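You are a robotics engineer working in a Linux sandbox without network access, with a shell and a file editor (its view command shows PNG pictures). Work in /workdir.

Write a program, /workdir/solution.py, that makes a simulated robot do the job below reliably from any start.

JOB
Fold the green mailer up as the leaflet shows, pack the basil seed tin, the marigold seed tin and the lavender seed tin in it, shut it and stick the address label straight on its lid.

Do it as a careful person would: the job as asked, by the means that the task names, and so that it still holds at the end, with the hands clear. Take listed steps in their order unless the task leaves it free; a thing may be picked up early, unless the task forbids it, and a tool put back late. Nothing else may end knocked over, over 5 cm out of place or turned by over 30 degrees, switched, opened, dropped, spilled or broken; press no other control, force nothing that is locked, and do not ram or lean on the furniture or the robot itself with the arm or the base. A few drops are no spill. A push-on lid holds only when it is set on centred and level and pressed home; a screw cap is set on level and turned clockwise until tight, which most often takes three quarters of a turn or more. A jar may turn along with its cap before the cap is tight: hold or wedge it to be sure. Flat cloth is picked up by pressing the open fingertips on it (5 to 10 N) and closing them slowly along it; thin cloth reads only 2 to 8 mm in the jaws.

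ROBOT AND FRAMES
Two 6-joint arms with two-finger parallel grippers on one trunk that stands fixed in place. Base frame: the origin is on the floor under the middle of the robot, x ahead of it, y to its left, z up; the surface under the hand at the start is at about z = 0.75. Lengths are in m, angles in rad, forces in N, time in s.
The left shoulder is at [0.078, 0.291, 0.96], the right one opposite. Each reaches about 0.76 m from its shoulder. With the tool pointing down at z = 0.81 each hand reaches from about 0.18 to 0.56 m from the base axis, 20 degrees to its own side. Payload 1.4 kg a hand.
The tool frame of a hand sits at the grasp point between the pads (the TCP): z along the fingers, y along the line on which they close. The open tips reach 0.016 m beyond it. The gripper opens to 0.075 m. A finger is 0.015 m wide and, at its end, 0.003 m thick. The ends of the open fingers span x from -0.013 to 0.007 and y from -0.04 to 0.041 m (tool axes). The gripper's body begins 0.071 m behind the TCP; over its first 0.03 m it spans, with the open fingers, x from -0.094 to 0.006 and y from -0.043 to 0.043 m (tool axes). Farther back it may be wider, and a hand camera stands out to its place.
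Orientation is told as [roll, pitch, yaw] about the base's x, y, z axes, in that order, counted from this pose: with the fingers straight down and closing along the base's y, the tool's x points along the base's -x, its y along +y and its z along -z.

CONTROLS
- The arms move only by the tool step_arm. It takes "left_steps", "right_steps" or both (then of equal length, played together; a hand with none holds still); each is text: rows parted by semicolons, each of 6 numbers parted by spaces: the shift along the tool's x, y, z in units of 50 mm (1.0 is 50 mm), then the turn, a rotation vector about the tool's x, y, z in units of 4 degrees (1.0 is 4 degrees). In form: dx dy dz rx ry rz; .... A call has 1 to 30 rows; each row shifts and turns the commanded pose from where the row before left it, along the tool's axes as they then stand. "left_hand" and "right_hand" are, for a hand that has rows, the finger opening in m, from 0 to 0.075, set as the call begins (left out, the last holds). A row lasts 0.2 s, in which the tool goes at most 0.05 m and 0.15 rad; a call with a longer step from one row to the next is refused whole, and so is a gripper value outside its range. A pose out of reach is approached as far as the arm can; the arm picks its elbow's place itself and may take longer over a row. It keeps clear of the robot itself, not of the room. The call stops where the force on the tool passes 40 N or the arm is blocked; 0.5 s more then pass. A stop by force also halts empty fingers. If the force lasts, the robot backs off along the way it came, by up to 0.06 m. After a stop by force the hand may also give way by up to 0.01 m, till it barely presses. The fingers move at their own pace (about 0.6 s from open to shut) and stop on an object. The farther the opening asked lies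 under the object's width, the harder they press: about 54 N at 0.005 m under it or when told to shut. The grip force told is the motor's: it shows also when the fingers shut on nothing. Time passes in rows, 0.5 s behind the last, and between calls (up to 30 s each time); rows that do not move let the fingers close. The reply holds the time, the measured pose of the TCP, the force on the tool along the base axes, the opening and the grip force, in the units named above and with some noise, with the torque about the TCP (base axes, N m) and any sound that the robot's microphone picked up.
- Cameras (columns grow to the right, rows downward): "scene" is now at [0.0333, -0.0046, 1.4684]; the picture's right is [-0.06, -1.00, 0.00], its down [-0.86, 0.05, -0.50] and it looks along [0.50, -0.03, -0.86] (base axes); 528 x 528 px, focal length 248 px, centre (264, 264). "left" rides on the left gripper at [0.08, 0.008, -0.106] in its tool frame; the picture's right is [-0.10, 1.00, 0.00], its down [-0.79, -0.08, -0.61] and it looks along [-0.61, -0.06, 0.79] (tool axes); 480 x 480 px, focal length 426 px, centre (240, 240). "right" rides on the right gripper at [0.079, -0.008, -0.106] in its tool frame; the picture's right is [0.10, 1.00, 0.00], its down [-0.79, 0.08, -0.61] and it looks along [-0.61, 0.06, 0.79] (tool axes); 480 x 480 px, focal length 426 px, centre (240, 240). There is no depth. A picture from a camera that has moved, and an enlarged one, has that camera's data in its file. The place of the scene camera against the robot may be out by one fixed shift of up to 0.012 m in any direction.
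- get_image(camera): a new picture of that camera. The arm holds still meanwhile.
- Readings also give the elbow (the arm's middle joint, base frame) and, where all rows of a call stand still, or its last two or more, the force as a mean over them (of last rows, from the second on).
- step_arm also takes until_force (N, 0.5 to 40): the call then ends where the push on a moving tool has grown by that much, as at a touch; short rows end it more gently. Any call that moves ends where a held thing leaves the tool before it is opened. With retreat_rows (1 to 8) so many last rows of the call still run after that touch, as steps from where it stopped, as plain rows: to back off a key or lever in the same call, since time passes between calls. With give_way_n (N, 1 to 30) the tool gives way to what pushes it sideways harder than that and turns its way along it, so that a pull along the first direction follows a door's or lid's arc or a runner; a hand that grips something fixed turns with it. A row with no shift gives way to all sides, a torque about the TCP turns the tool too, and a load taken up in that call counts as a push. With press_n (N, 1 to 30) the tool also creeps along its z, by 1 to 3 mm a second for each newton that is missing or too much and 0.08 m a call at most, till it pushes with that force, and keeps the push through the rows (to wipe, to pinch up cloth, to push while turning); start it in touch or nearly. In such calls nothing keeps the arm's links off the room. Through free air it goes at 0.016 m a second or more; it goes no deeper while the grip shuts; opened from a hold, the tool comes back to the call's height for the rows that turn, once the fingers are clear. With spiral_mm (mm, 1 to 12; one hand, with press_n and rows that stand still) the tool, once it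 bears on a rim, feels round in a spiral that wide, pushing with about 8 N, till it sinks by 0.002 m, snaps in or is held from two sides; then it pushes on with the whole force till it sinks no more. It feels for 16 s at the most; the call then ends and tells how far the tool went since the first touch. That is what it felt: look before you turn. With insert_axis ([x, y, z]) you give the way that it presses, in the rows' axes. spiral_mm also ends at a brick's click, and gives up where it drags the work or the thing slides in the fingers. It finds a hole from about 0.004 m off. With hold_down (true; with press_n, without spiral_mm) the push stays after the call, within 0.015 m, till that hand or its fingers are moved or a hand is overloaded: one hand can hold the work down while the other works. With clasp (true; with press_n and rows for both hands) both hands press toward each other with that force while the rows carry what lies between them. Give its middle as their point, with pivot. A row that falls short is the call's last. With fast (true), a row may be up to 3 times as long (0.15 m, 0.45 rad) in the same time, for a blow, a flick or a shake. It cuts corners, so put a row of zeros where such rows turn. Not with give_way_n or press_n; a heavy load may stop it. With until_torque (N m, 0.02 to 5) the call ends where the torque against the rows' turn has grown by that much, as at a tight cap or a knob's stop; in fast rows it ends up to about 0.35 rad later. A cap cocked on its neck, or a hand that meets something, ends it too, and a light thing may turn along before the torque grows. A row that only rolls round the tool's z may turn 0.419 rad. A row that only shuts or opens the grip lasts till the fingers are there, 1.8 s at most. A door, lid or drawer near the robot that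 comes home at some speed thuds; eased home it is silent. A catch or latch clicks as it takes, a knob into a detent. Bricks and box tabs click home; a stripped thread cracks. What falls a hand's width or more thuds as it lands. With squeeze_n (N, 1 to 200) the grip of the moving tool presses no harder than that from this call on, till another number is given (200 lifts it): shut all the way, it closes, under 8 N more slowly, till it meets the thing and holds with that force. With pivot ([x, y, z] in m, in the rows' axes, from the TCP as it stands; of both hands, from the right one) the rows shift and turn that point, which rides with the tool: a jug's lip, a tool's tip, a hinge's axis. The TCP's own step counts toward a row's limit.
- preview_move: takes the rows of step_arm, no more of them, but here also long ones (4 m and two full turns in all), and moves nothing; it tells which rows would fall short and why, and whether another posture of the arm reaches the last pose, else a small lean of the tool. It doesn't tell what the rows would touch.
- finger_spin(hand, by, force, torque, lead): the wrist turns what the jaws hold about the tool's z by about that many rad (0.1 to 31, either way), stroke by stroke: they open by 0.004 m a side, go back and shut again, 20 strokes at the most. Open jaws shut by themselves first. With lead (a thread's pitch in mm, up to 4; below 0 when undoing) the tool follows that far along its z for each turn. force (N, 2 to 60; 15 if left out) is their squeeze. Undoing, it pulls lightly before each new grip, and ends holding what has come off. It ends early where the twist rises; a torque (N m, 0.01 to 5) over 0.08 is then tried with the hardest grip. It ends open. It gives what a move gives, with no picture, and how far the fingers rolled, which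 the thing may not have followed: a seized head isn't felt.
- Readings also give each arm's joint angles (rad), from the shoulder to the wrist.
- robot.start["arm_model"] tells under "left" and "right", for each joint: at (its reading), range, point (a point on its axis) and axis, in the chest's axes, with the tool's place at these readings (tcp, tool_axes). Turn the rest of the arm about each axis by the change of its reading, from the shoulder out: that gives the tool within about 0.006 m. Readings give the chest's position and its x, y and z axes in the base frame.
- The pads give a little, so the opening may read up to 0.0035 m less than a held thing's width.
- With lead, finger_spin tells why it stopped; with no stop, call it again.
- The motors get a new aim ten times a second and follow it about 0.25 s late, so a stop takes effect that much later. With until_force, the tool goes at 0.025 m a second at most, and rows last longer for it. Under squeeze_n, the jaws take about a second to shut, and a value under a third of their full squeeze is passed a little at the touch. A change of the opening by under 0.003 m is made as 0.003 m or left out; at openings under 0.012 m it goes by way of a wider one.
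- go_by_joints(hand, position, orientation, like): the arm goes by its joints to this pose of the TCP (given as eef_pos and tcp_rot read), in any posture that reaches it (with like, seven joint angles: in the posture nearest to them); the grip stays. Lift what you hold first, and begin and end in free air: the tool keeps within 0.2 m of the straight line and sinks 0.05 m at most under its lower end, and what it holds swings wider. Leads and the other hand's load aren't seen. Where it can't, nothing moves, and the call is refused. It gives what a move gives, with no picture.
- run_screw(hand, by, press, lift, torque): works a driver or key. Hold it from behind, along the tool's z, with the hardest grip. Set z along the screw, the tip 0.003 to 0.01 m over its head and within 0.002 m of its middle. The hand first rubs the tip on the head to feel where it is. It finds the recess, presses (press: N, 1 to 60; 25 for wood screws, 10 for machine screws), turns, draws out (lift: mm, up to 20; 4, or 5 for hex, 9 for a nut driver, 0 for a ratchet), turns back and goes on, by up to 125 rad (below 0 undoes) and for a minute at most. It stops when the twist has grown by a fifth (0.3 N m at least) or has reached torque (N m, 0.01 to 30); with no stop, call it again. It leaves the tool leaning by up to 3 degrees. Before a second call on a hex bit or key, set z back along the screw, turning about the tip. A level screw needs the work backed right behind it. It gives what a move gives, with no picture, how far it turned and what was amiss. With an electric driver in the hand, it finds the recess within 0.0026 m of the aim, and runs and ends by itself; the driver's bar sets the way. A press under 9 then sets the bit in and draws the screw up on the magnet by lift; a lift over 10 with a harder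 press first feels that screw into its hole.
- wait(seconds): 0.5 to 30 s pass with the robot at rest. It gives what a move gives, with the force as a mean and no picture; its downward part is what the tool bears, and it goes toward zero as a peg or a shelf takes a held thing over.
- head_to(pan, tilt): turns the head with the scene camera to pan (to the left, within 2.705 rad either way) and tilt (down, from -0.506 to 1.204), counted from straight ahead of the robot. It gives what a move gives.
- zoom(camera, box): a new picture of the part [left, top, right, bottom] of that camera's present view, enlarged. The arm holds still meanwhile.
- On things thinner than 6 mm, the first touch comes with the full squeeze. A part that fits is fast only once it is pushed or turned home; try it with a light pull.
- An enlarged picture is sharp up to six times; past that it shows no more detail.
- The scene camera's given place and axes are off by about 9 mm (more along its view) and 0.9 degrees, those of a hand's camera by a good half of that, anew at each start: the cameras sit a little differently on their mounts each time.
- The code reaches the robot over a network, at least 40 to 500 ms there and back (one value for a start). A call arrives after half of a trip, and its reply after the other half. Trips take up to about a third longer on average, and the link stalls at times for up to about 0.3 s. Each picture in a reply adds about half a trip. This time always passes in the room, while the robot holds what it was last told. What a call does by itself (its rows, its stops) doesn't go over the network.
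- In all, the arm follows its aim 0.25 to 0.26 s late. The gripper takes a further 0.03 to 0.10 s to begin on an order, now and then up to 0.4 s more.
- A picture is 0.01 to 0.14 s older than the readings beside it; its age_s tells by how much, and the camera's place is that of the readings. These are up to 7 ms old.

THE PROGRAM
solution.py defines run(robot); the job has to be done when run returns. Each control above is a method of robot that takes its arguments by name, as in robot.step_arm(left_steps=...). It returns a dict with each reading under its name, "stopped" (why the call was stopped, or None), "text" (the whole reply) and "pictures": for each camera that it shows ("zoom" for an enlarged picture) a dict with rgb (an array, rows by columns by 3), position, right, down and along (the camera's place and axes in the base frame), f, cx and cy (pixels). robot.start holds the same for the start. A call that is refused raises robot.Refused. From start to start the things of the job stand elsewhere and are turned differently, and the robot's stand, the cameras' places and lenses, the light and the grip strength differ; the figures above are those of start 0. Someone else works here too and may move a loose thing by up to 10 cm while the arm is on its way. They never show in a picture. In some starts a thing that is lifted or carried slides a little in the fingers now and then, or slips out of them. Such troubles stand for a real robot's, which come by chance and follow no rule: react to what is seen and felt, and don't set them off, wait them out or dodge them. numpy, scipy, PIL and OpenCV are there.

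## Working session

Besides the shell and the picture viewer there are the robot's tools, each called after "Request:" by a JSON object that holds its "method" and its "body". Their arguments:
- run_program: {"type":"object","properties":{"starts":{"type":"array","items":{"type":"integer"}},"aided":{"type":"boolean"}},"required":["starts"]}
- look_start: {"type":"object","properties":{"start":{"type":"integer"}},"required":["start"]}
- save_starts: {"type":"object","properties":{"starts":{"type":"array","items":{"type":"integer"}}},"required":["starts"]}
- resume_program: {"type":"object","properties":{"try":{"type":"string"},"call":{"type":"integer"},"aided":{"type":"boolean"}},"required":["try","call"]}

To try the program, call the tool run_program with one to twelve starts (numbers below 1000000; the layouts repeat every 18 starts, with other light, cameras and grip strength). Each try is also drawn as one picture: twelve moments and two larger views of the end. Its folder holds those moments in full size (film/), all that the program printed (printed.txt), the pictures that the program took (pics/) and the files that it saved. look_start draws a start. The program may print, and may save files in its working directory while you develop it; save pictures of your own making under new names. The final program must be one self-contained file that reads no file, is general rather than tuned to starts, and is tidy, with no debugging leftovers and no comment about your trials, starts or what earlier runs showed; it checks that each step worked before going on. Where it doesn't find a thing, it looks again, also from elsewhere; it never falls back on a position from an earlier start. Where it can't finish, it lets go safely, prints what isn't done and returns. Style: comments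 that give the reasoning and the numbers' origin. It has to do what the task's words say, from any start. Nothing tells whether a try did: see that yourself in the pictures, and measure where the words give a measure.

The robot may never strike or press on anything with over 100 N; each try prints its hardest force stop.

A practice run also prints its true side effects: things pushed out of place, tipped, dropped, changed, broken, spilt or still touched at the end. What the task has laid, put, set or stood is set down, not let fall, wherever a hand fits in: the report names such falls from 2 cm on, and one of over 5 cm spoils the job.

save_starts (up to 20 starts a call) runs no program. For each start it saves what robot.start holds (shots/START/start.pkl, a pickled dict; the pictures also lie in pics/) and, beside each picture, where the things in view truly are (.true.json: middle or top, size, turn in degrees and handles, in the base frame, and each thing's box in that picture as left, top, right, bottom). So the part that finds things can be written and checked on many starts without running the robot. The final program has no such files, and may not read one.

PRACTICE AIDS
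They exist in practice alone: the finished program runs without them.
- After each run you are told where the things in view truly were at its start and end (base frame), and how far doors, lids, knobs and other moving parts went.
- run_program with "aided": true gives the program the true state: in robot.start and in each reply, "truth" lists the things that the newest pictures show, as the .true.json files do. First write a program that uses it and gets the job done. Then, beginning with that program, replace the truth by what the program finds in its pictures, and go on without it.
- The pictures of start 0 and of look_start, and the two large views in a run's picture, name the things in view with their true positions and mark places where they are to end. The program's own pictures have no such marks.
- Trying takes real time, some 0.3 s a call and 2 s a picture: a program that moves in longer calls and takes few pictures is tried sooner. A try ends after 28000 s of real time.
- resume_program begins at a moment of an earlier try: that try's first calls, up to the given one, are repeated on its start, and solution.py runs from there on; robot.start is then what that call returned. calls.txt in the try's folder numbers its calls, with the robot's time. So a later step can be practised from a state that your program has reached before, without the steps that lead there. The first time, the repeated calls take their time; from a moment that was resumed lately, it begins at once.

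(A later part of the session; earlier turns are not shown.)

```bash
cd /workdir && ls && wc -l src/* dev/*.py && cat src/a_geo.py
```

```text
__pycache__
dev
pics
runs
shots
solution.py
src
start0
view
   277 src/a_geo.py
   379 src/b_motion.py
   148 src/d_moves.py
   324 src/e_job.py
    56 dev/aid.py
    75 dev/chk.py
    27 dev/e1.py
    17 dev/e2.py
    20 dev/e3.py
    22 dev/e4.py
    24 dev/e5.py
    22 dev/e6.py
    31 dev/e7.py
    23 dev/e8.py
    13 dev/e9.py
    38 dev/errfit.py
    57 dev/flat.py
    82 dev/geo.py
    49 dev/kin.py
    16 dev/mont.py
   134 dev/mot.py
    24 dev/off.py
    17 dev/rect.py
    34 dev/shape.py
    28 dev/x0.py
    88 dev/x0_old.py
    30 dev/x1.py
    11 dev/x2.py
    10 dev/x3.py
    24 dev/x4.py
    17 dev/x5.py
    20 dev/x6.py
    20 dev/x7.py
    20 dev/x8.py
     7 dev/y1.py
     7 dev/y2.py
  2191 total
"""Fold the green mailer, pack three seed tins, shut it and label it.

Lengths are in mm, angles in degrees (joints in rad), forces in N. A pose is a 4 x 4 matrix.
The box frame has its origin on the table under the middle of the mailer's floor, x to the right
along the front wall, y toward the lid and z up. "side" is +1 for right and -1 for left.
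"""
import re

import cv2
import numpy as np
from scipy.ndimage import map_coordinates
from scipy.optimize import least_squares
from scipy.spatial.distance import cdist
from scipy.spatial.transform import Rotation

X, Y, Z = np.eye(3)
RIGHT, LEFT = 1, -1
NAME = {RIGHT: "right", LEFT: "left"}
TABLE_Z = 750.0  # given with the task


class Trouble(Exception):
    """A step could not be done as planned; the caller looks again and decides."""


# ---------------------------------------------------------------- geometry

def sin(deg):
    return np.sin(np.radians(deg))


def cos(deg):
    return np.cos(np.radians(deg))


def unit(v):
    return np.asarray(v, float) / np.linalg.norm(v)


def cross(a, b):
    return np.array([a[1] * b[2] - a[2] * b[1], a[2] * b[0] - a[0] * b[2], a[0] * b[1] - a[1] * b[0]])


def exp_rot(v):
    """Rotation matrix of a rotation vector in rad."""
    t = np.linalg.norm(v)
    if t < 1e-12:
        return np.eye(3)
    k = np.array([[0, -v[2], v[1]], [v[2], 0, -v[0]], [-v[1], v[0], 0]]) / t
    return np.eye(3) + np.sin(t) * k + (1 - np.cos(t)) * k @ k


def log_rot(r):
    return Rotation.from_matrix(r).as_rotvec()


def pose(r=np.eye(3), p=(0, 0, 0)):
    t = np.eye(4)
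    t[:3, :3], t[:3, 3] = r, p
    return t


def shift(x, y, z):
    return pose(p=(x, y, z))


def turn(axis, deg, about=(0, 0, 0)):
    r = exp_rot(np.asarray(axis, float) * np.radians(deg))
    return pose(r, about - r @ about)


def inverse(t):
    return pose(t[:3, :3].T, -t[:3, :3].T @ t[:3, 3])


def apply(t, points):
    """Moves points by a pose, or by each of a stack of poses."""
    return np.asarray(points, float) @ np.swapaxes(t[..., :3, :3], -1, -2) + (t[:3, 3] if t.ndim == 2 else t[:, None, :3, 3])


def blend(a, b, f):
    w = log_rot(b[:3, :3] @ a[:3, :3].T)
    return pose(exp_rot(w * f) @ a[:3, :3], a[:3, 3] + f * (b[:3, 3] - a[:3, 3]))


def gap(a, b):
    """Distance (mm) and angle (degrees) between two poses."""
    return np.linalg.norm(a[:3, 3] - b[:3, 3]), np.degrees(np.linalg.norm(log_rot(a[:3, :3] @ b[:3, :3].T)))


def hand_pose(tip, back, camera):
    """Pose of the fingertips: back points from them to the wrist, camera roughly to the camera's side."""
    z = -unit(back)
    x = unit(camera - (np.dot(camera, z)) * z)
    return pose(np.c_[x, cross(z, x), z], tip)


def box_frame(x, y, yaw):
    """Box frame in the base frame; yaw 0 has the lid pointing straight away from the robot."""
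    x, y, yaw = np.broadcast_arrays(x, y, yaw)
    o = 0.0 * x
    rows = [[sin(yaw), cos(yaw), o, x], [-cos(yaw), sin(yaw), o, y], [o, o, o + 1, o + TABLE_Z], [o, o, o, o + 1]]
    return np.moveaxis(np.array(rows), (0, 1), (-2, -1))


def place_of(frame):
    return np.array([frame[0, 3], frame[1, 3], np.degrees(np.arctan2(frame[1, 1], frame[0, 1]))])


# ---------------------------------------------------------------- the mailer
# Measured on enlarged pictures of the flat blank. The card is 2 thick and bends about its middle.

FLOOR_X, FLOOR_Y = 85.75, 53.5  # creases of the side walls, and of the front and back walls
WALL = 49.7                     # height of the walls
EAR_X, TOP_X, INNER_X = 83.3, 135.7, 140.5
LID_Y, WING_X, TUCK_Y = 103.4, 77.3, 207.0
MID = 1.0


def both_halves(half):
    return half + [(-x, y) for x, y in reversed(half)]


def mailer_panels():
    """name: (parent, point on the crease, axis of folding up, outline in the flat blank)."""
    ear = [(EAR_X, 55.2), (128.5, 55.3), (132.3, 59.2), (132.3, 86.2), (107.8, 100.2), (EAR_X, 102.0)]
    tuck = [(73.3, TUCK_Y), (73.3, 233), (71, 242), (64, 250), (53, 253.3)]
    wing = [(WING_X, 104.5), (88.5, 109.5), (99.5, 119.5), (109.5, 134), (119.1, 149.8), (119.1, 189.4), (WING_X, 204.7)]
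    panels = {
        "floor": (None, None, None, both_halves([(FLOOR_X, -FLOOR_Y), (FLOOR_X, FLOOR_Y)])),
        "front": ("floor", (0, -FLOOR_Y), -X, both_halves([(EAR_X, -103.0), (EAR_X, -FLOOR_Y)])),
        "back": ("floor", (0, FLOOR_Y), X, both_halves([(EAR_X, FLOOR_Y), (EAR_X, LID_Y)])),
        "lid": ("back", (0, LID_Y), X, both_halves([(WING_X, LID_Y), (WING_X, TUCK_Y)])),
        "tuck": ("lid", (0, TUCK_Y), X, both_halves(tuck))}
    for side in (RIGHT, LEFT):
        def strip(x0, x1, y0, y1):
            return [(x0, -y0), (x1, -y1), (x1, y1), (x0, y0)]
        parts = {"front ear": ("front", EAR_X, [(x, -y) for x, y in reversed(ear)]),
                 "back ear": ("back", EAR_X, ear),
                 "outer": ("floor", FLOOR_X, strip(FLOOR_X, TOP_X, 53.8, 53.8)),
                 "top": (("outer", side), TOP_X, strip(TOP_X, INNER_X, 51.8, 51.5)),
                 "inner": (("top", side), INNER_X, strip(INNER_X, 188.5, 51.5, 48.3)),
                 "wing": ("lid", WING_X, wing)}
        for name, (parent, crease, outline) in parts.items():
            outline = [(side * x, y) for x, y in outline][::side]
            panels[name, side] = (parent, (side * crease, 0), -side * Y, outline)
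    return {name: (parent, at and np.array([*at, MID]), axis, np.array([(x, y, MID) for x, y in outline]))
            for name, (parent, at, axis, outline) in panels.items()}


PANELS = mailer_panels()


def panel_poses(angles):
    """For each panel, the pose that takes its points from the flat blank to the box frame."""
    poses = {"floor": np.eye(4)}
    for name, (parent, at, axis, _) in PANELS.items():
        if parent:
            poses[name] = poses[parent] @ turn(axis, angles.get(name, 0), at)
    return poses


# ---------------------------------------------------------------- the arms

TIP = shift(0, 0, 16)  # the fingertips end 16 beyond the TCP
DOWN = np.diag([-1.0, 1, -1])
JOINTS = [0, 1, 3, 4, 5, 6]  # the third of the seven readings is a dummy
# From readings of small free moves and of pressing on the table: a joint stays put until its aim
# leads by SLACK (rad), and gives way by 1 / STIFFNESS (rad per N mm).
SLACK = np.array([.005, .020, .010, .009, .011, .011])
STIFFNESS = np.array([70, 70, 70, 10, 10.5, 10]) * 1000.0
LEVER = np.array([450, 450, 400, 250, 200, 100])  # about how far a rad of each joint moves the hand


class Arm:
    """Kinematics of one arm, with the errors of its readings as far as they have been measured."""

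    def __init__(self, start, side):
        self.side, self.name = side, NAME[side]
        model, chest = start["arm_model"][self.name], np.array(start["chest position"])
        self.at, self.range = np.array(model["at"])[JOINTS], np.array(model["range"])[JOINTS]
        self.points = (np.array(model["point"])[JOINTS] + chest) * 1000
        self.axes = np.array([unit(a) for a in np.array(model["axis"])[JOINTS]])
        axes = Rotation.from_matrix(np.array(model["tool_axes"]).T).as_matrix()
        self.tool = pose(axes, (np.array(model["tcp"]) + chest) * 1000)
        self.offset = np.zeros(6)                      # true minus read joint angles
        self.sag = np.array([0, 0, 0, .015, 0, 0])     # rad per N m of gravity's torque
        self.mount = np.eye(4)                         # true against given place of the hand's camera
        # Link lengths for the closed-form solution, with the upper arm upright and the rest level.
        tcp, p, _ = self.chain([0, 0, np.pi / 2, 0, np.pi / 2, 0])
        self.foot, self.shoulder = p[0, :2], np.array([p[1, 0] - p[0, 0], p[1, 2]])
        self.upper, self.fore = np.linalg.norm(p[2] - p[1]), np.linalg.norm(p[3] - p[2])
        self.crook = np.arctan2(p[3, 2] - p[2, 2], p[3, 0] - p[2, 0])
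        self.knuckle = p[4, 0] - p[3, 0]
        self.wrist = apply(inverse(tcp @ TIP), [p[4, 0], p[5, 1], p[5, 2]])

    def chain(self, q):
        """TCP pose, and a point and the direction of each joint's axis."""
        r, p, points, axes = np.eye(3), np.zeros(3), [], []
        for point, axis, angle in zip(self.points, self.axes, q - self.at):
            points.append(r @ point + p)
            axes.append(r @ axis)
            step = exp_rot(axis * angle)
            p, r = p + r @ (point - step @ point), r @ step
        return pose(r, p) @ self.tool, np.array(points), np.array(axes)

    def jacobian(self, q):
        tcp, points, axes = self.chain(q)
        tip = tcp @ TIP
        return np.vstack([np.cross(axes, tip[:3, 3] - points).T, axes.T]), tip

    def gravity(self, q):
        """Rough torque of the arm's weight about each joint (N m); it only has to scale the sag."""
        tcp, p, axes = self.chain(q)
        at = np.array([p[1], (p[1] + p[2]) / 2, (p[2] + p[3]) / 2, (p[3] + p[4]) / 2, p[5], p[5] + 40 * tcp[:3, 2]])
        mass = np.array([0, 1.4, 1.0, .45, .4, .7])
        return np.array([cross(mass[j:] @ (at[j:] - p[j]), -.00981 * Z) @ axes[j] for j in range(6)])

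    def true_joints(self, q):
        return q + self.offset + self.sag * self.gravity(q)

    def tip(self, q):
        """Where the fingertips truly are at the joint readings q."""
        return self.chain(self.true_joints(q))[0] @ TIP

    def closed_form(self, tip):
        """Joint angles, elbow up, and the room (rad) left to limits, full stretch and singular poses.
        Takes one pose or a stack of them."""
        def dot(a, b):
            return (a * b).sum(-1)

        x, z = tip[..., :3, 0], tip[..., :3, 2]
        wrist = tip[..., :3, :3] @ self.wrist + tip[..., :3, 3]
        out = (wrist - [*self.foot, 0]) * [1, 1, 0]
        radius = np.sqrt(dot(out, out))
        u = out / radius[..., None]
        n = u[..., [1, 0, 2]] * [-1, 1, 0]
        pitch = np.arctan2(-z[..., 2], dot(z, u))
        a5 = u * np.sin(pitch)[..., None] + Z * np.cos(pitch)[..., None]
        r = radius - self.shoulder[0] - self.knuckle * np.cos(pitch)
        h = wrist[..., 2] - self.shoulder[1] + self.knuckle * np.sin(pitch)
        c = (r * r + h * h - self.upper ** 2 - self.fore ** 2) / (2 * self.upper * self.fore)
        bend = np.arccos(np.clip(c, -1, 1))
        q2 = np.arctan2(r, h) - np.arctan2(self.fore * np.sin(bend), self.upper + self.fore * np.cos(bend))
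        q3, q5 = bend + self.crook, np.arccos(np.clip(self.side * dot(z, n), -1, 1))
        # The left arm is the mirror image of the right one.
        q = np.stack([self.side * np.arctan2(u[..., 1], u[..., 0]), q2, q3, pitch + np.pi / 2 - q2 - q3, q5,
                      self.side * np.arctan2(dot(x, np.cross(a5, z)), -dot(x, a5))], -1)
        return q, np.min([(q - self.range[:, 0]).min(-1), (self.range[:, 1] - q).min(-1), np.where(c < 1, bend - .25, .75 - c),
                          np.minimum(q5, np.pi - q5) - .25, (radius - 90) / 150], 0)

    def regular(self, q):
        """Whether rows can lead through q: elbow and wrist bent, the wrist in front of the shoulder."""
        out = self.shoulder[0] + self.upper * np.sin(q[1]) + self.fore * np.sin(q[1] + q[2] - self.crook)
        return q[2] - self.crook > .2 and .2 < q[4] < np.pi - .2 and out + self.knuckle * np.sin(q[1] + q[2] + q[3]) > 70

    def refine(self, tip, q):
        for _ in range(6):
            j, now = self.jacobian(q)
            error = np.r_[tip[:3, 3] - now[:3, 3], log_rot(tip[:3, :3] @ now[:3, :3].T)]
            if np.abs(error[:3]).max() < .01 and np.abs(error[3:]).max() < 1e-4:
                break
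            q = q + np.linalg.lstsq(j, error, rcond=1e-6)[0]
        return q

    def solve(self, tip):
        """Joint readings at which the fingertips are truly at this pose."""
        q, room = self.closed_form(tip)
        if room > -.1:
            q = self.refine(tip, q)
            q = q - self.offset - self.sag * self.gravity(q)
            if min((q - self.range[:, 0]).min(), (self.range[:, 1] - q).min()) > .025:
                return q
        raise Trouble(f"the {self.name} hand can't reach {np.round(tip[:3, 3])}")

    def room(self, tips):
        return self.closed_form(np.array(tips))[1].min()
```

```bash
cd /workdir && cat src/b_motion.py
```

```text
# ---------------------------------------------------------------- keeping clear

def block(centre, size):
    """An obstacle: centre is a pose or a point."""
    centre = np.asarray(centre, float)
    return inverse(centre if centre.ndim == 2 else shift(*centre)), np.array(size) / 2


def mailer_blocks(frame, angles):
    poses = panel_poses(angles)
    return [block(frame @ poses[name] @ shift(*(p.min(0) + p.max(0)) / 2), np.ptp(p, axis=0) + 2 * Z)
            for name, (_, _, _, p) in PANELS.items()]


# Balls (x, y, z, radius) that fill a finger and the hand, from the fingertips; after the given sizes and
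# the hand cameras' pictures. A finger is a wedge: straight on the camera's side, sloping on the other.
FINGER = np.array([(0, 1, -4, 5), (-3, 2, -15, 8), (-11, 3, -28, 13), (-6, 6, -45, 12), (-32, 6, -48, 12),
                   (-8, 11, -66, 15), (-42, 11, -67, 15), (-78, 12, -74, 16)], float)
PALM = np.array([(x, y, -92, 22) for x in (-14, -45, -76) for y in (-26, 0, 26)] +
                [(-44, 0, -128, 31), (-44, 0, -155, 31), (20, 0, -136, 14), (50, 0, -136, 14), (86, 0, -135, 27)], float)


def hand_balls(width):
    finger = FINGER + (0, width / 2, 0, 0)
    return np.vstack([finger, finger * (1, -1, 1, 1), PALM])


def placed(balls, at):
    return np.c_[apply(at, balls[:, :3]), balls[:, 3]]


def arm_balls(arm, q, width):
    """Balls that fill the hand, the wrist and forearm, and the upper arm with the shoulder."""
    tcp, p, axes = arm.chain(arm.true_joints(q))
    wrist = p[4] + axes[4] * ((p[5] - p[4]) @ axes[4])
    fore = [wrist + np.outer([-20, 18, 55], axes[4]), p[3] + np.outer([-20, 20], axes[3]), np.linspace(p[2], p[3], 7)]
    upper = [np.linspace(p[1], p[2], 5)[:-1], p[0] - np.outer([0, 45], Z)]
    return placed(hand_balls(width), tcp @ TIP), np.c_[np.vstack(fore), [44, 46, 50, 44, 44] + [38] * 7], np.c_[np.vstack(upper), np.full(6, 50)]


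def apart(a, b):
    return (cdist(a[:, :3], b[:, :3]) - a[:, 3:] - b[:, 3]).min()


class Obstacles:
    def __init__(self, blocks, balls=np.array([[0, 0, 0, 0.0]])):
        self.frames, self.halves = np.array([b[0] for b in blocks]), np.array([b[1] for b in blocks])
        self.balls = balls

    def distance(self, centres, radii=0):
        """From the blocks to a set of balls, or to each of a stack of sets."""
        least = np.inf
        for frame, half in zip(self.frames, self.halves):
            beyond = np.abs(apply(frame, centres)) - half
            outside = np.sqrt((np.maximum(beyond, 0) ** 2).sum(-1))
            least = np.minimum(least, (outside + np.minimum(beyond.max(-1), 0) - radii).min(-1))
        return least

    def clearance(self, arm, q, width):
        hand, fore, upper = arm_balls(arm, q, width)
        moving = np.vstack([hand, fore])
        return min(self.distance(moving[:, :3], moving[:, 3]), apart(self.balls, moving), apart(upper, np.vstack([hand, self.balls])))


def find_route(arm, start, goal, width, obstacles):
    """Joint-space corners from start to goal that keep clear; grows a tree from either end."""
    def clearance(q):
        return obstacles.clearance(arm, q, width)

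    ends = [(q, clearance(q)) for q in (start, goal)]

    def free(a, b):
        for q in np.linspace(a, b, 2 + int(np.abs(b - a) @ LEVER / 14))[1:]:
            # 22 mm on the way, less only next to an end that is itself closer to something
            need = min([22] + [c - 2 + .05 * np.abs(q - end) @ LEVER for end, c in ends])
            if clearance(q) < need or not arm.regular(q):
                return False
        return True

    if free(start, goal):
        return [goal]
    random, trees = np.random.default_rng(0), ([[start]], [[goal]])
    for attempt in range(400):
        via = start + (goal - start) * random.choice([0, .5, 1]) + random.normal(size=6) * min(.15 + attempt / 150, .6)
        via = np.clip(via, arm.range[:, 0] + .1, arm.range[:, 1] - .1)
        if not arm.regular(via) or clearance(via) < 22:
            continue
        ways = [min(tree, key=lambda way: np.abs(way[-1] - via) @ LEVER) for tree in trees]
        joined = [free(way[-1], via) for way in ways]
        if all(joined):
            corners, route = ways[0] + [via] + ways[1][::-1], [start]
            while len(corners) > 1:
                far = next(i for i in range(len(corners) - 1, 0, -1) if i == 1 or free(corners[0], corners[i]))
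                corners = corners[far:]
                route.append(corners[0])
            return route[1:]
        for tree, way, ok in zip(trees, ways, joined):
            if ok:
                tree.append(way + [via])
    raise Trouble(f"no clear way for the {arm.name} hand")


# ---------------------------------------------------------------- choosing a place on the table

def card_points(angles):
    poses = panel_poses(angles)
    points = np.vstack([apply(poses[name], np.vstack([p, (p + np.roll(p, 1, 0)) / 2])) for name, (_, _, _, p) in PANELS.items()])
    return points[np.unique(np.round(points / 25), axis=0, return_index=True)[1]]


def grid(*axes):
    return np.stack(np.meshgrid(*axes), -1).reshape(-1, len(axes))


class Placer:
    """Rates places (x, y, yaw) of the mailer for a step. The step lists its needs: for each telling
    moment {side: (pose in the box frame, opening)}. A rating of 1 is ample room, 0 is none."""

    def __init__(self, arms, things, edge):
        self.arms, self.things, self.edge = arms, Obstacles(things), edge

    def on_table(self, frames, card):
        supported = apply(frames, [(x, y, 0) for x in (-35, 35) for y in (-20, 50)])[..., 0].min(-1) - self.edge
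        return np.minimum(1 + supported / 15, self.things.distance(apply(frames, card)) / 20)

    def bounds(self, places, needs, card):
        """Ratings without the forearms; quick, for many places at once."""
        frames, rating = box_frame(*places.T), np.ones(len(places))
        poses = [(side, *need[side]) for need in needs for side in need]
        for side, tip, _ in poses:
            left = rating > -.3
            rating[left] = np.minimum(rating[left], self.arms[side].closed_form(frames[left] @ tip)[1] / .3)
        left = rating > -.3
        rating[left] = np.minimum(rating[left], self.on_table(frames[left], card))
        for side, tip, width in poses:
            left, balls = rating > -.3, hand_balls(width)
            rating[left] = np.minimum(rating[left], self.things.distance(apply(frames[left] @ tip, balls[:, :3]), balls[:, 3]) / 25)
        return rating

    def forearms(self, place, needs):
        rating = 1
        for need in needs:
            arms = []
            for side, (tip, width) in need.items():
                arm = self.arms[side]
                hand, fore, upper = arm_balls(arm, arm.closed_form(box_frame(*place) @ tip)[0] - arm.offset, width)
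                room = min(self.things.distance(fore[:, :3], fore[:, 3]), apart(upper, hand), (fore[:, 2] - fore[:, 3]).min() - TABLE_Z)
                rating = min(rating, room / 25)
                arms.append((hand, fore))
            if len(arms) == 2:
                rating = min(rating, apart(arms[0][1], np.vstack(arms[1])) / 20, apart(arms[0][0], arms[1][1]) / 20)
        return rating

    def rate(self, place, needs, card):
        return min(self.bounds(np.array([place]), needs, card)[0], self.forearms(place, needs))

    def best(self, near, needs, card):
        """The best place and its rating; of equally good ones, the nearest."""
        best, top, rated = near, -np.inf, -1
        coarse = grid(np.arange(self.edge + 20, 520, 14), np.arange(-300, 170, 16), np.arange(-96, 61, 6))
        for fine in (False, True):
            places = best + grid(*np.outer([4, 5, 2], np.arange(-3, 4))) if fine else coarse
            cost = np.hypot(*(places - near)[:, :2].T) / 1500 + np.abs(places - near)[:, 2] / 400
            bounds = self.bounds(places, needs, card)
            for k in np.argsort(cost - bounds)[:150]:
                if bounds[k] - cost[k] <= top:
                    break
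                rating = min(bounds[k], self.forearms(places[k], needs))
                if rating - cost[k] > top:
                    best, top, rated = places[k], rating - cost[k], rating
        return best, rated

    def way(self, start, goal, grips, card):
        """Places that lead round the other things toward goal, as far as one of the grips reaches, and that grip."""
        vias = (start + goal) / 2 + grid(*np.outer([25, 25, (goal - start)[2] / 10], np.arange(-4, 5)))
        f = np.linspace(0, 1, 13)[:, None, None]
        ways = np.swapaxes((1 - f) ** 2 * start + 2 * f * (1 - f) * (2 * vias - (start + goal) / 2) + f ** 2 * goal, 0, 1)
        lack = 1 - np.minimum(self.on_table(box_frame(*ways.reshape(-1, 3).T), card), 1).reshape(len(ways), -1)
        length = np.linalg.norm(np.diff(ways, axis=1) * [1, 1, 2], axis=2).sum(1)
        way = ways[np.argmin((lack ** 2).sum(1) + length / 300)]

        def reach(grip):
            ratings = self.bounds(way, [grip], card[:1])
            for k in range(0, 13, 3):
                ratings[k] = min(ratings[k], self.forearms(way[k], [grip])) if ratings[:k + 1].min() > 0 else 0
            ratings = np.minimum.accumulate(ratings)
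            count = (ratings > .2).sum()
            return count, ratings[count - 1]

        (count, _), grip = max(((reach(grip), grip) for grip in grips), key=lambda option: option[0])
        if count < 2:
            raise Trouble("the mailer can't be moved from where it lies")
        return way[:count], grip


# ---------------------------------------------------------------- moving

def between(a, b, step, twist):
    """Poses after a up to b, at most step mm and twist degrees apart."""
    distance, angle = gap(a, b)
    n = max(1, int(np.ceil(max(distance / step, angle / twist))))
    return [blend(a, b, k / n) for k in range(1, n + 1)]


class Hand:
    """One arm's readings and orders. Its soft, sticky joints are aimed beyond where they are to go:
    by the slack, by what the wanted push bends them, and by a trim learnt from the readings."""

    def __init__(self, start, side):
        self.arm, self.side, self.name = Arm(start, side), side, NAME[side]
        self.read(start)
        self.start_anew()

    def read(self, reply):
        turned = Rotation.from_euler("xyz", reply[self.name + "_tcp_rot"]).as_matrix() @ DOWN
        self.tcp = pose(turned, np.array(reply[self.name + "_eef_pos"]) * 1000)
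        # The pose is given with more digits than the joints.
        self.q = self.arm.refine(self.tcp @ TIP, np.array(reply[self.name + "_joint angles"])[JOINTS])
        self.width = reply[self.name + "_gripper_width"] * 1000
        self.force = np.array(reply[self.name + "_ft_force"])

    def start_anew(self):
        """After a stop, the robot counts rows from where the hand is."""
        self.aim, self.goal, self.target = self.tcp, self.q, self.q
        self.lead, self.trim, self.push = np.zeros(6), np.zeros(6), np.zeros(3)

    @property
    def tip(self):
        return self.arm.tip(self.q)

    @property
    def wanted(self):
        return self.arm.tip(self.goal)

    @property
    def lag(self):
        return self.wanted[:3, 3] - self.tip[:3, 3]

    def aims(self, goals, push, trim):
        """TCP aims for a run of joint goals; push and trim fade to their new values over five rows."""
        aims = []
        for k, goal in enumerate(goals, 1):
            f = min(1, k / min(5, len(goals)))
            force = self.push + f * (push - self.push)
            target = goal + self.trim + f * (trim - self.trim) + force @ self.arm.jacobian(goal)[0][:3] / STIFFNESS
            self.lead = np.clip(self.lead + 8 * (target - self.target), -SLACK, SLACK)
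            self.target = target
            aims.append(self.arm.chain(target + self.lead)[0])
        self.goal, self.push, self.trim = goals[-1], push, trim
        return aims

    def row(self, aim):
        step, self.aim = inverse(self.aim) @ aim, aim
        return " ".join(f"{v:.5f}" for v in np.r_[step[:3, 3] / 50, np.degrees(log_rot(step[:3, :3])) / 4])

    def corrected_trim(self, limit, free=None):
        """The trim that takes up what the hand lacks (but not along free), pushing with limit N at most."""
        j, _ = self.arm.jacobian(self.q)
        error = j @ (self.goal - self.q)
        if free is not None:
            error[:3] -= free * (error[:3] @ free)
        trim = self.trim + .8 * np.linalg.solve(j, error)
        force = np.linalg.solve(j.T, STIFFNESS * trim)[:3]
        return trim * min(1, limit / (np.linalg.norm(force) + 1e-9))


class Body:
    """Moves of one or both hands. Poses are those of the fingertips, in the base frame."""

    def __init__(self, robot):
        self.robot, self.clicks = robot, 0
        self.hands = {side: Hand(robot.start, side) for side in (RIGHT, LEFT)}

    def call(self, control, **arguments):
        reply = getattr(self.robot, control)(**arguments)
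        for hand in self.hands.values():
            hand.read(reply)
        self.clicks += "".join(re.findall("heard:.*", reply["text"])).count("click")
        return reply

    def play(self, goals, widths={}, pushes={}, trims={}, **options):
        """Plays lists of joint goals, a row each. Pushes stay until changed, trims end unless given."""
        count = max(map(len, goals.values()))
        aims = {side: self.hands[side].aims(run + run[-1:] * (count - len(run)), np.array(pushes.get(side, self.hands[side].push), float),
                                            trims.get(side, np.zeros(6))) for side, run in goals.items()}
        options.update({NAME[side] + "_hand": width / 1000 for side, width in widths.items()})
        while count:
            rows, numbers = {side: [] for side in aims}, []
            for k in range(count):
                # A call has up to 30 rows, each up to 50 mm and 8.6 degrees long.
                legs = {side: (self.hands[side].aim, run[k]) for side, run in aims.items()}
                parts = max(len(between(*leg, 48, 8.3)) for leg in legs.values())
                if len(numbers) + parts > 30:
                    break
                numbers += [k] * parts
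                for side, leg in legs.items():
                    rows[side] += [self.hands[side].row(blend(*leg, (i + 1) / parts)) for i in range(parts)]
            stop = self.call("step_arm", **options, **{NAME[side] + "_steps": ";".join(run) for side, run in rows.items()})["stopped"]
            done = numbers[-1] + 1
            if stop and "left the tool" in stop:
                # Card that gives way in the jaws ends the call as well. Both hands then lose their aims.
                row = re.search(r"row (\d+)", stop)
                done = numbers[min(int(row[1]), len(numbers)) - 1] if row else 0
                for side, hand in self.hands.items():
                    aims.setdefault(side, [hand.aim] * count)
                    hand.aim = hand.tcp
            elif stop:
                for hand in self.hands.values():
                    hand.start_anew()
                raise Trouble(f"a move was stopped: {stop}")
            aims, count = {side: run[done:] for side, run in aims.items()}, count - done

    def joint_goals(self, paths, step):
        """Straight legs through each hand's poses; both hands take each leg in the same time."""
        paths = {side: [self.hands[side].wanted] + (p if isinstance(p, list) else [p]) for side, p in paths.items()}
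        goals = {side: [] for side in paths}
        for k in range(max(map(len, paths.values())) - 1):
            legs = {side: (p + p[-1:] * (k + 1))[k:k + 2] for side, p in paths.items()}
            n = max(len(between(*leg, step, min(step * .4, 7))) for leg in legs.values())
            for side, leg in legs.items():
                goals[side] += [self.hands[side].arm.solve(blend(*leg, (i + 1) / n)) for i in range(n)]
        return goals

    def move(self, paths, step=12, widths={}, pushes={}, keep=False):
        """step is the way per row of 0.2 s; keep retains the trims."""
        goals = {side: run + run[-1:] for side, run in self.joint_goals(paths, step).items()}
        self.play(goals, widths, pushes, {side: self.hands[side].trim * keep for side in paths})

    def follow(self, paths, limit, step=8, rows=2, free=None, widths={}, pushes={}):
        """Moves against a resistance: a few rows at a time, each time making up for the lag."""
        goals = self.joint_goals(paths, step)
        for first in range(0, max(map(len, goals.values())), rows):
            self.play({side: run[first:first + rows] for side, run in goals.items()}, {} if first else widths, pushes,
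                      {side: self.hands[side].corrected_trim(limit, free) for side in paths})

    def settle(self, side, limit=4, within=1.2, rounds=3, free=None):
        hand = self.hands[side]
        for _ in range(rounds):
            lag = hand.lag if free is None else hand.lag - free * (hand.lag @ free)
            if np.linalg.norm(lag) < within:
                break
            self.play({side: [hand.goal] * 2}, trims={side: hand.corrected_trim(limit, free)})

    def press(self, side, force, rows=5):
        hand = self.hands[side]
        self.play({side: [hand.goal] * rows}, pushes={side: force}, trims={side: hand.trim})

    def grip(self, side, width, squeeze=200):
        hand = self.hands[side]
        self.play({side: [hand.goal] * (6 if squeeze < 200 else 3)}, {side: width}, trims={side: hand.trim}, squeeze_n=squeeze)

    def obstacles(self, side, blocks):
        other = self.hands[-side]
        return Obstacles(blocks, np.vstack(arm_balls(other.arm, other.q, other.width)))

    def travel(self, side, goal, blocks, width=None):
        """Through free air to a pose or to joint angles, round the blocks and the other arm."""
        hand = self.hands[side]
        goal = hand.arm.solve(goal) if np.ndim(goal) == 2 else np.array(goal, float)
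        route = find_route(hand.arm, hand.goal, goal, max(hand.width, width or 0), self.obstacles(side, blocks))
        goals = []
        for a, b in zip([hand.goal] + route, route):
            fine = np.linspace(a, b, 40)
            tcps = [hand.arm.chain(q)[0] for q in fine]
            # Rows of 35 mm or 7 degrees, and no joint faster than 0.12 rad a row.
            rows = np.cumsum([0] + [max(*(gap(s, t) / np.array([35, 7])), np.abs(fine[1] - a).max() / .12, 1e-6)
                                    for s, t in zip(tcps, tcps[1:])])
            goals += [a + (b - a) * f for f in np.interp(np.linspace(0, rows[-1], int(rows[-1]) + 2), rows, np.linspace(0, 1, 40))]
        self.play({side: goals + [goal]}, {} if width is None else {side: width}, {side: np.zeros(3)})
        if np.abs(hand.q - goal).max() > .08:
            # The robot has cut a row short and counts on from elsewhere; an absolute order sets that right.
            tcp = hand.arm.chain(goal)[0]
            self.call("go_by_joints", hand=hand.name, position=list(tcp[:3, 3] / 1000), like=list(np.insert(goal, 2, 0)),
                      orientation=list(Rotation.from_matrix(tcp[:3, :3] @ DOWN).as_euler("xyz")))
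            hand.aim, hand.lead = tcp, np.zeros(6)
            if np.abs(hand.q - goal).max() > .08:
                raise Trouble(f"the {hand.name} hand did not get where it was sent")
```

```bash
cd /workdir && cat src/d_moves.py
```

```text
# ---------------------------------------------------------------- the hands' poses, in the box frame

def lean(right, back):
    """Direction from the fingertips to the wrist of a hand that leans by so many degrees."""
    return unit([np.tan(np.radians(right)), np.tan(np.radians(back)), 1])


def back_off(distance):
    return shift(0, 0, -distance)


def touching(point, back, camera, finger=None, width=0):
    """Pose that has at point the camera-side corner of the fingertip which lies toward finger."""
    axes = hand_pose((0, 0, 0), back, camera)
    across = 0 if finger is None else np.sign(axes[:3, 1] @ finger) * width / 2
    return shift(*(point - apply(axes, (6, across, 0)))) @ axes


def along(keys, parts):
    keys = np.array(keys, float)
    return [a + (b - a) * f for a, b in zip(keys, keys[1:]) for f in np.linspace(0, 1, parts + 1)[1:]]


def floor_hold(side, x=30, y=0, back=0):
    """Fingertips on the floor; the hand leans out over its own side wall to leave room for the other."""
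    return touching(np.array([side * x, y, 2]), lean(side * 36, back), side * X)


def drag_grips():
    """Shut fingers of both hands on the flat blank, far enough apart to turn it."""
    spots = [(55, 0), (110, -30), (110, 30), (165, 0), (55, 150)]
    holds = {side: [touching(np.array([side * x, y, 2]), lean(side * out, -back), unit([side, -toward, 0]))
                    for x, y in spots for out, back, toward in ((25, 0, 0), (10, 20, 1))] for side in (RIGHT, LEFT)}
    return [{RIGHT: (right, 0), LEFT: (left, 0)} for right in holds[RIGHT] for left in holds[LEFT]
            if min(right[0, 3] - left[0, 3], apart(placed(hand_balls(0), right), placed(hand_balls(0), left)) * 4) > 150]


def wall_grips(angle):
    """Pinches on the front wall, beside its thumb notch."""
    wall = panel_poses({"front": angle})["front"]
    return [{side: (wall @ hand_pose((x, -FLOOR_Y - 25, MID), (sin(out), -cos(out), 0), camera * X), 30)}
            for side in (RIGHT, LEFT) for camera in (1, -1) for x in (-35, 35) for out in (-15 * camera, 15 * camera, 35 * camera)]


class Edge:
    """The free edge of a flat flap. A fingertip is too blunt to get under it. So one finger presses on
    the card behind the crease, the other squeezes against the edge and lifts it by friction as the
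    hand tilts; the crease keeps enough of that bend for a fingertip."""
    opening = 40

    def __init__(self, point, outward, span, camera, camera_lean):
        self.point, self.outward, self.span, self.camera = np.array(point, float), outward, span, camera
        self.upright = Z + camera * np.tan(np.radians(camera_lean))

    def pry(self, tilt):
        # Turned by 4 degrees so that the fingertip's lowest corner meets the edge first.
        heel = self.point - self.span * self.outward + 2 * Z
        flat = touching(heel, self.upright, self.camera, -self.outward, self.span + 6)
        return turn(cross(self.outward, Z), tilt, heel) @ turn(cross(self.outward, self.camera), 4, heel) @ flat

    def lift(self, inward, z, slope=30):
        back = self.upright + self.outward * np.tan(np.radians(slope))
        return touching(self.point - inward * self.outward + z * Z, back, self.camera, self.outward, self.opening)


FRONT_EDGE = Edge((-72, -103, 0), -Y, 62, -X, 28)
HOLD_FOR_FRONT = floor_hold(RIGHT, 48, 20)
# The back wall is folded with the lid pointing to the right: the robot is then toward +x.
TUCK_EDGE = Edge((0, 253.3, 0), Y, 62, X, 10)
HOLD_FOR_BACK = touching(np.array([0, -13, 2]), lean(12, -13), X)


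def side_edge(side):
    return Edge((side * 188.5, -22, 0), side * X, 46, -Y, 14)


def front_arc(angle):
    radius = np.interp(angle, [10, 60], [45, 38])
    return FRONT_EDGE.lift(WALL - radius * cos(angle), 1 + radius * sin(angle))


def lid_grasp(back, lid, x=-15, y=TUCK_Y - 11):
    """The jaws reach over the tuck onto the lid and hold both as one flat piece."""
    return panel_poses({"back": back, "lid": lid})["lid"] @ hand_pose((x, y, MID), (sin(9), cos(9), 0), X)


def ear_push(side, wall, angle, wall_angle):
    """Shut fingers on the outside of an ear of the "front" or "back" wall. A push high up would tip the
    wall inward and jam the ear on the card below it, so the tips begin low and rise. Later they sink
    again, and their drag keeps the wall from being pushed outward."""
    out, end = np.interp(angle, [20, 80], [41, 34]), -1 if wall == "front" else 1
    ear = panel_poses({wall: wall_angle, (wall + " ear", side): angle})[wall + " ear", side]
    x, y, _ = apply(ear, (side * (EAR_X + out), end * (FLOOR_Y + 14), -5))
    at = x, y, np.interp(angle, [0, 55, 150], [11, 25, 15])
    if wall == "front":
        return hand_pose(at, lean(side * 42, np.interp(angle, [10, 150], [-18, 7])), side * X)
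    # Held sideways, the hand clears the lid's wing.
    return hand_pose(at, lean(side * np.interp(angle, [40, 120], [42, 28]), np.interp(angle, [10, 150], [4, -33])), -Y)


def ear_grasp(side, wall, wall_angle):
    """Pinch from above on an ear that is folded in."""
    _, crease, axis, _ = PANELS[wall]
    end = np.sign(crease[1])
    return turn(axis, wall_angle - 90, crease) @ hand_pose((side * EAR_X, end * (FLOOR_Y - 27), 28), lean(0, -12 - 8 * end), -Y)


def inner_wall(side, outer, roll):
    """roll is the angle of the inner wall against the outer one; the narrow top takes little of it."""
    return panel_poses({("outer", side): outer, ("top", side): roll / 8, ("inner", side): roll * 7 / 8})["inner", side]


def on_inner_wall(side, outer, roll, depth):
    return apply(inner_wall(side, outer, roll), (side * (188.5 - depth), -12, 0))


def rim_push(side, roll, overlap, off=0):
    """Shut, upright fingers with the inner wall's rim on their back, so much above the tip. Pushed
    edgewise like this, the inner wall rises and the outer wall stays flat."""
    return touching(on_inner_wall(side, 0, roll, 0) + (side * (3.5 + off), 0, -overlap), lean(0, -14), -Y)


def face_push(side, roll):
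    return touching(on_inner_wall(side, 0, roll, 19), lean(side * 25, -14), -Y, -side * X, 6)


def inner_grasp(side, outer, roll):
    return inner_wall(side, outer, roll) @ hand_pose((side * 166.5, -6, MID), (side * cos(14), -sin(14), 0), -Y)


def straddle(side, outer, height, slope, width):
    """The outer finger's tip on the outer wall, height from its crease; the other finger is over the box."""
    at = apply(turn(-side * Y, outer, (side * FLOOR_X, 0, MID)), (side * (FLOOR_X + height), -12, 0))
    return touching(at, lean(side * slope, -14), -Y, side * X, width)


def ridge_press(side, swing, height, width=58):
    """The inner finger keeps the rolled wall shut with its straight edge, while the open hand swings
    round it by so many degrees until the other finger stands over the wall's ridge."""
    back = lean(side * np.interp(swing, [0, 80], [0, -4]), np.interp(swing, [0, 60], [-14, -28]))
    return touching(np.array([side * 80.5, -18, height]), back, (side * sin(swing), -cos(swing), 0), (-side, -1, 0), width)


def ridge_hold(side, y=0):
    """The sloping side of the shut fingers lies on a finished side wall, the hand well outside the box."""
    return hand_pose((side * 87, y, 52), lean(side * 34, 0), -side * X) @ shift(13, 0, 9)
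```

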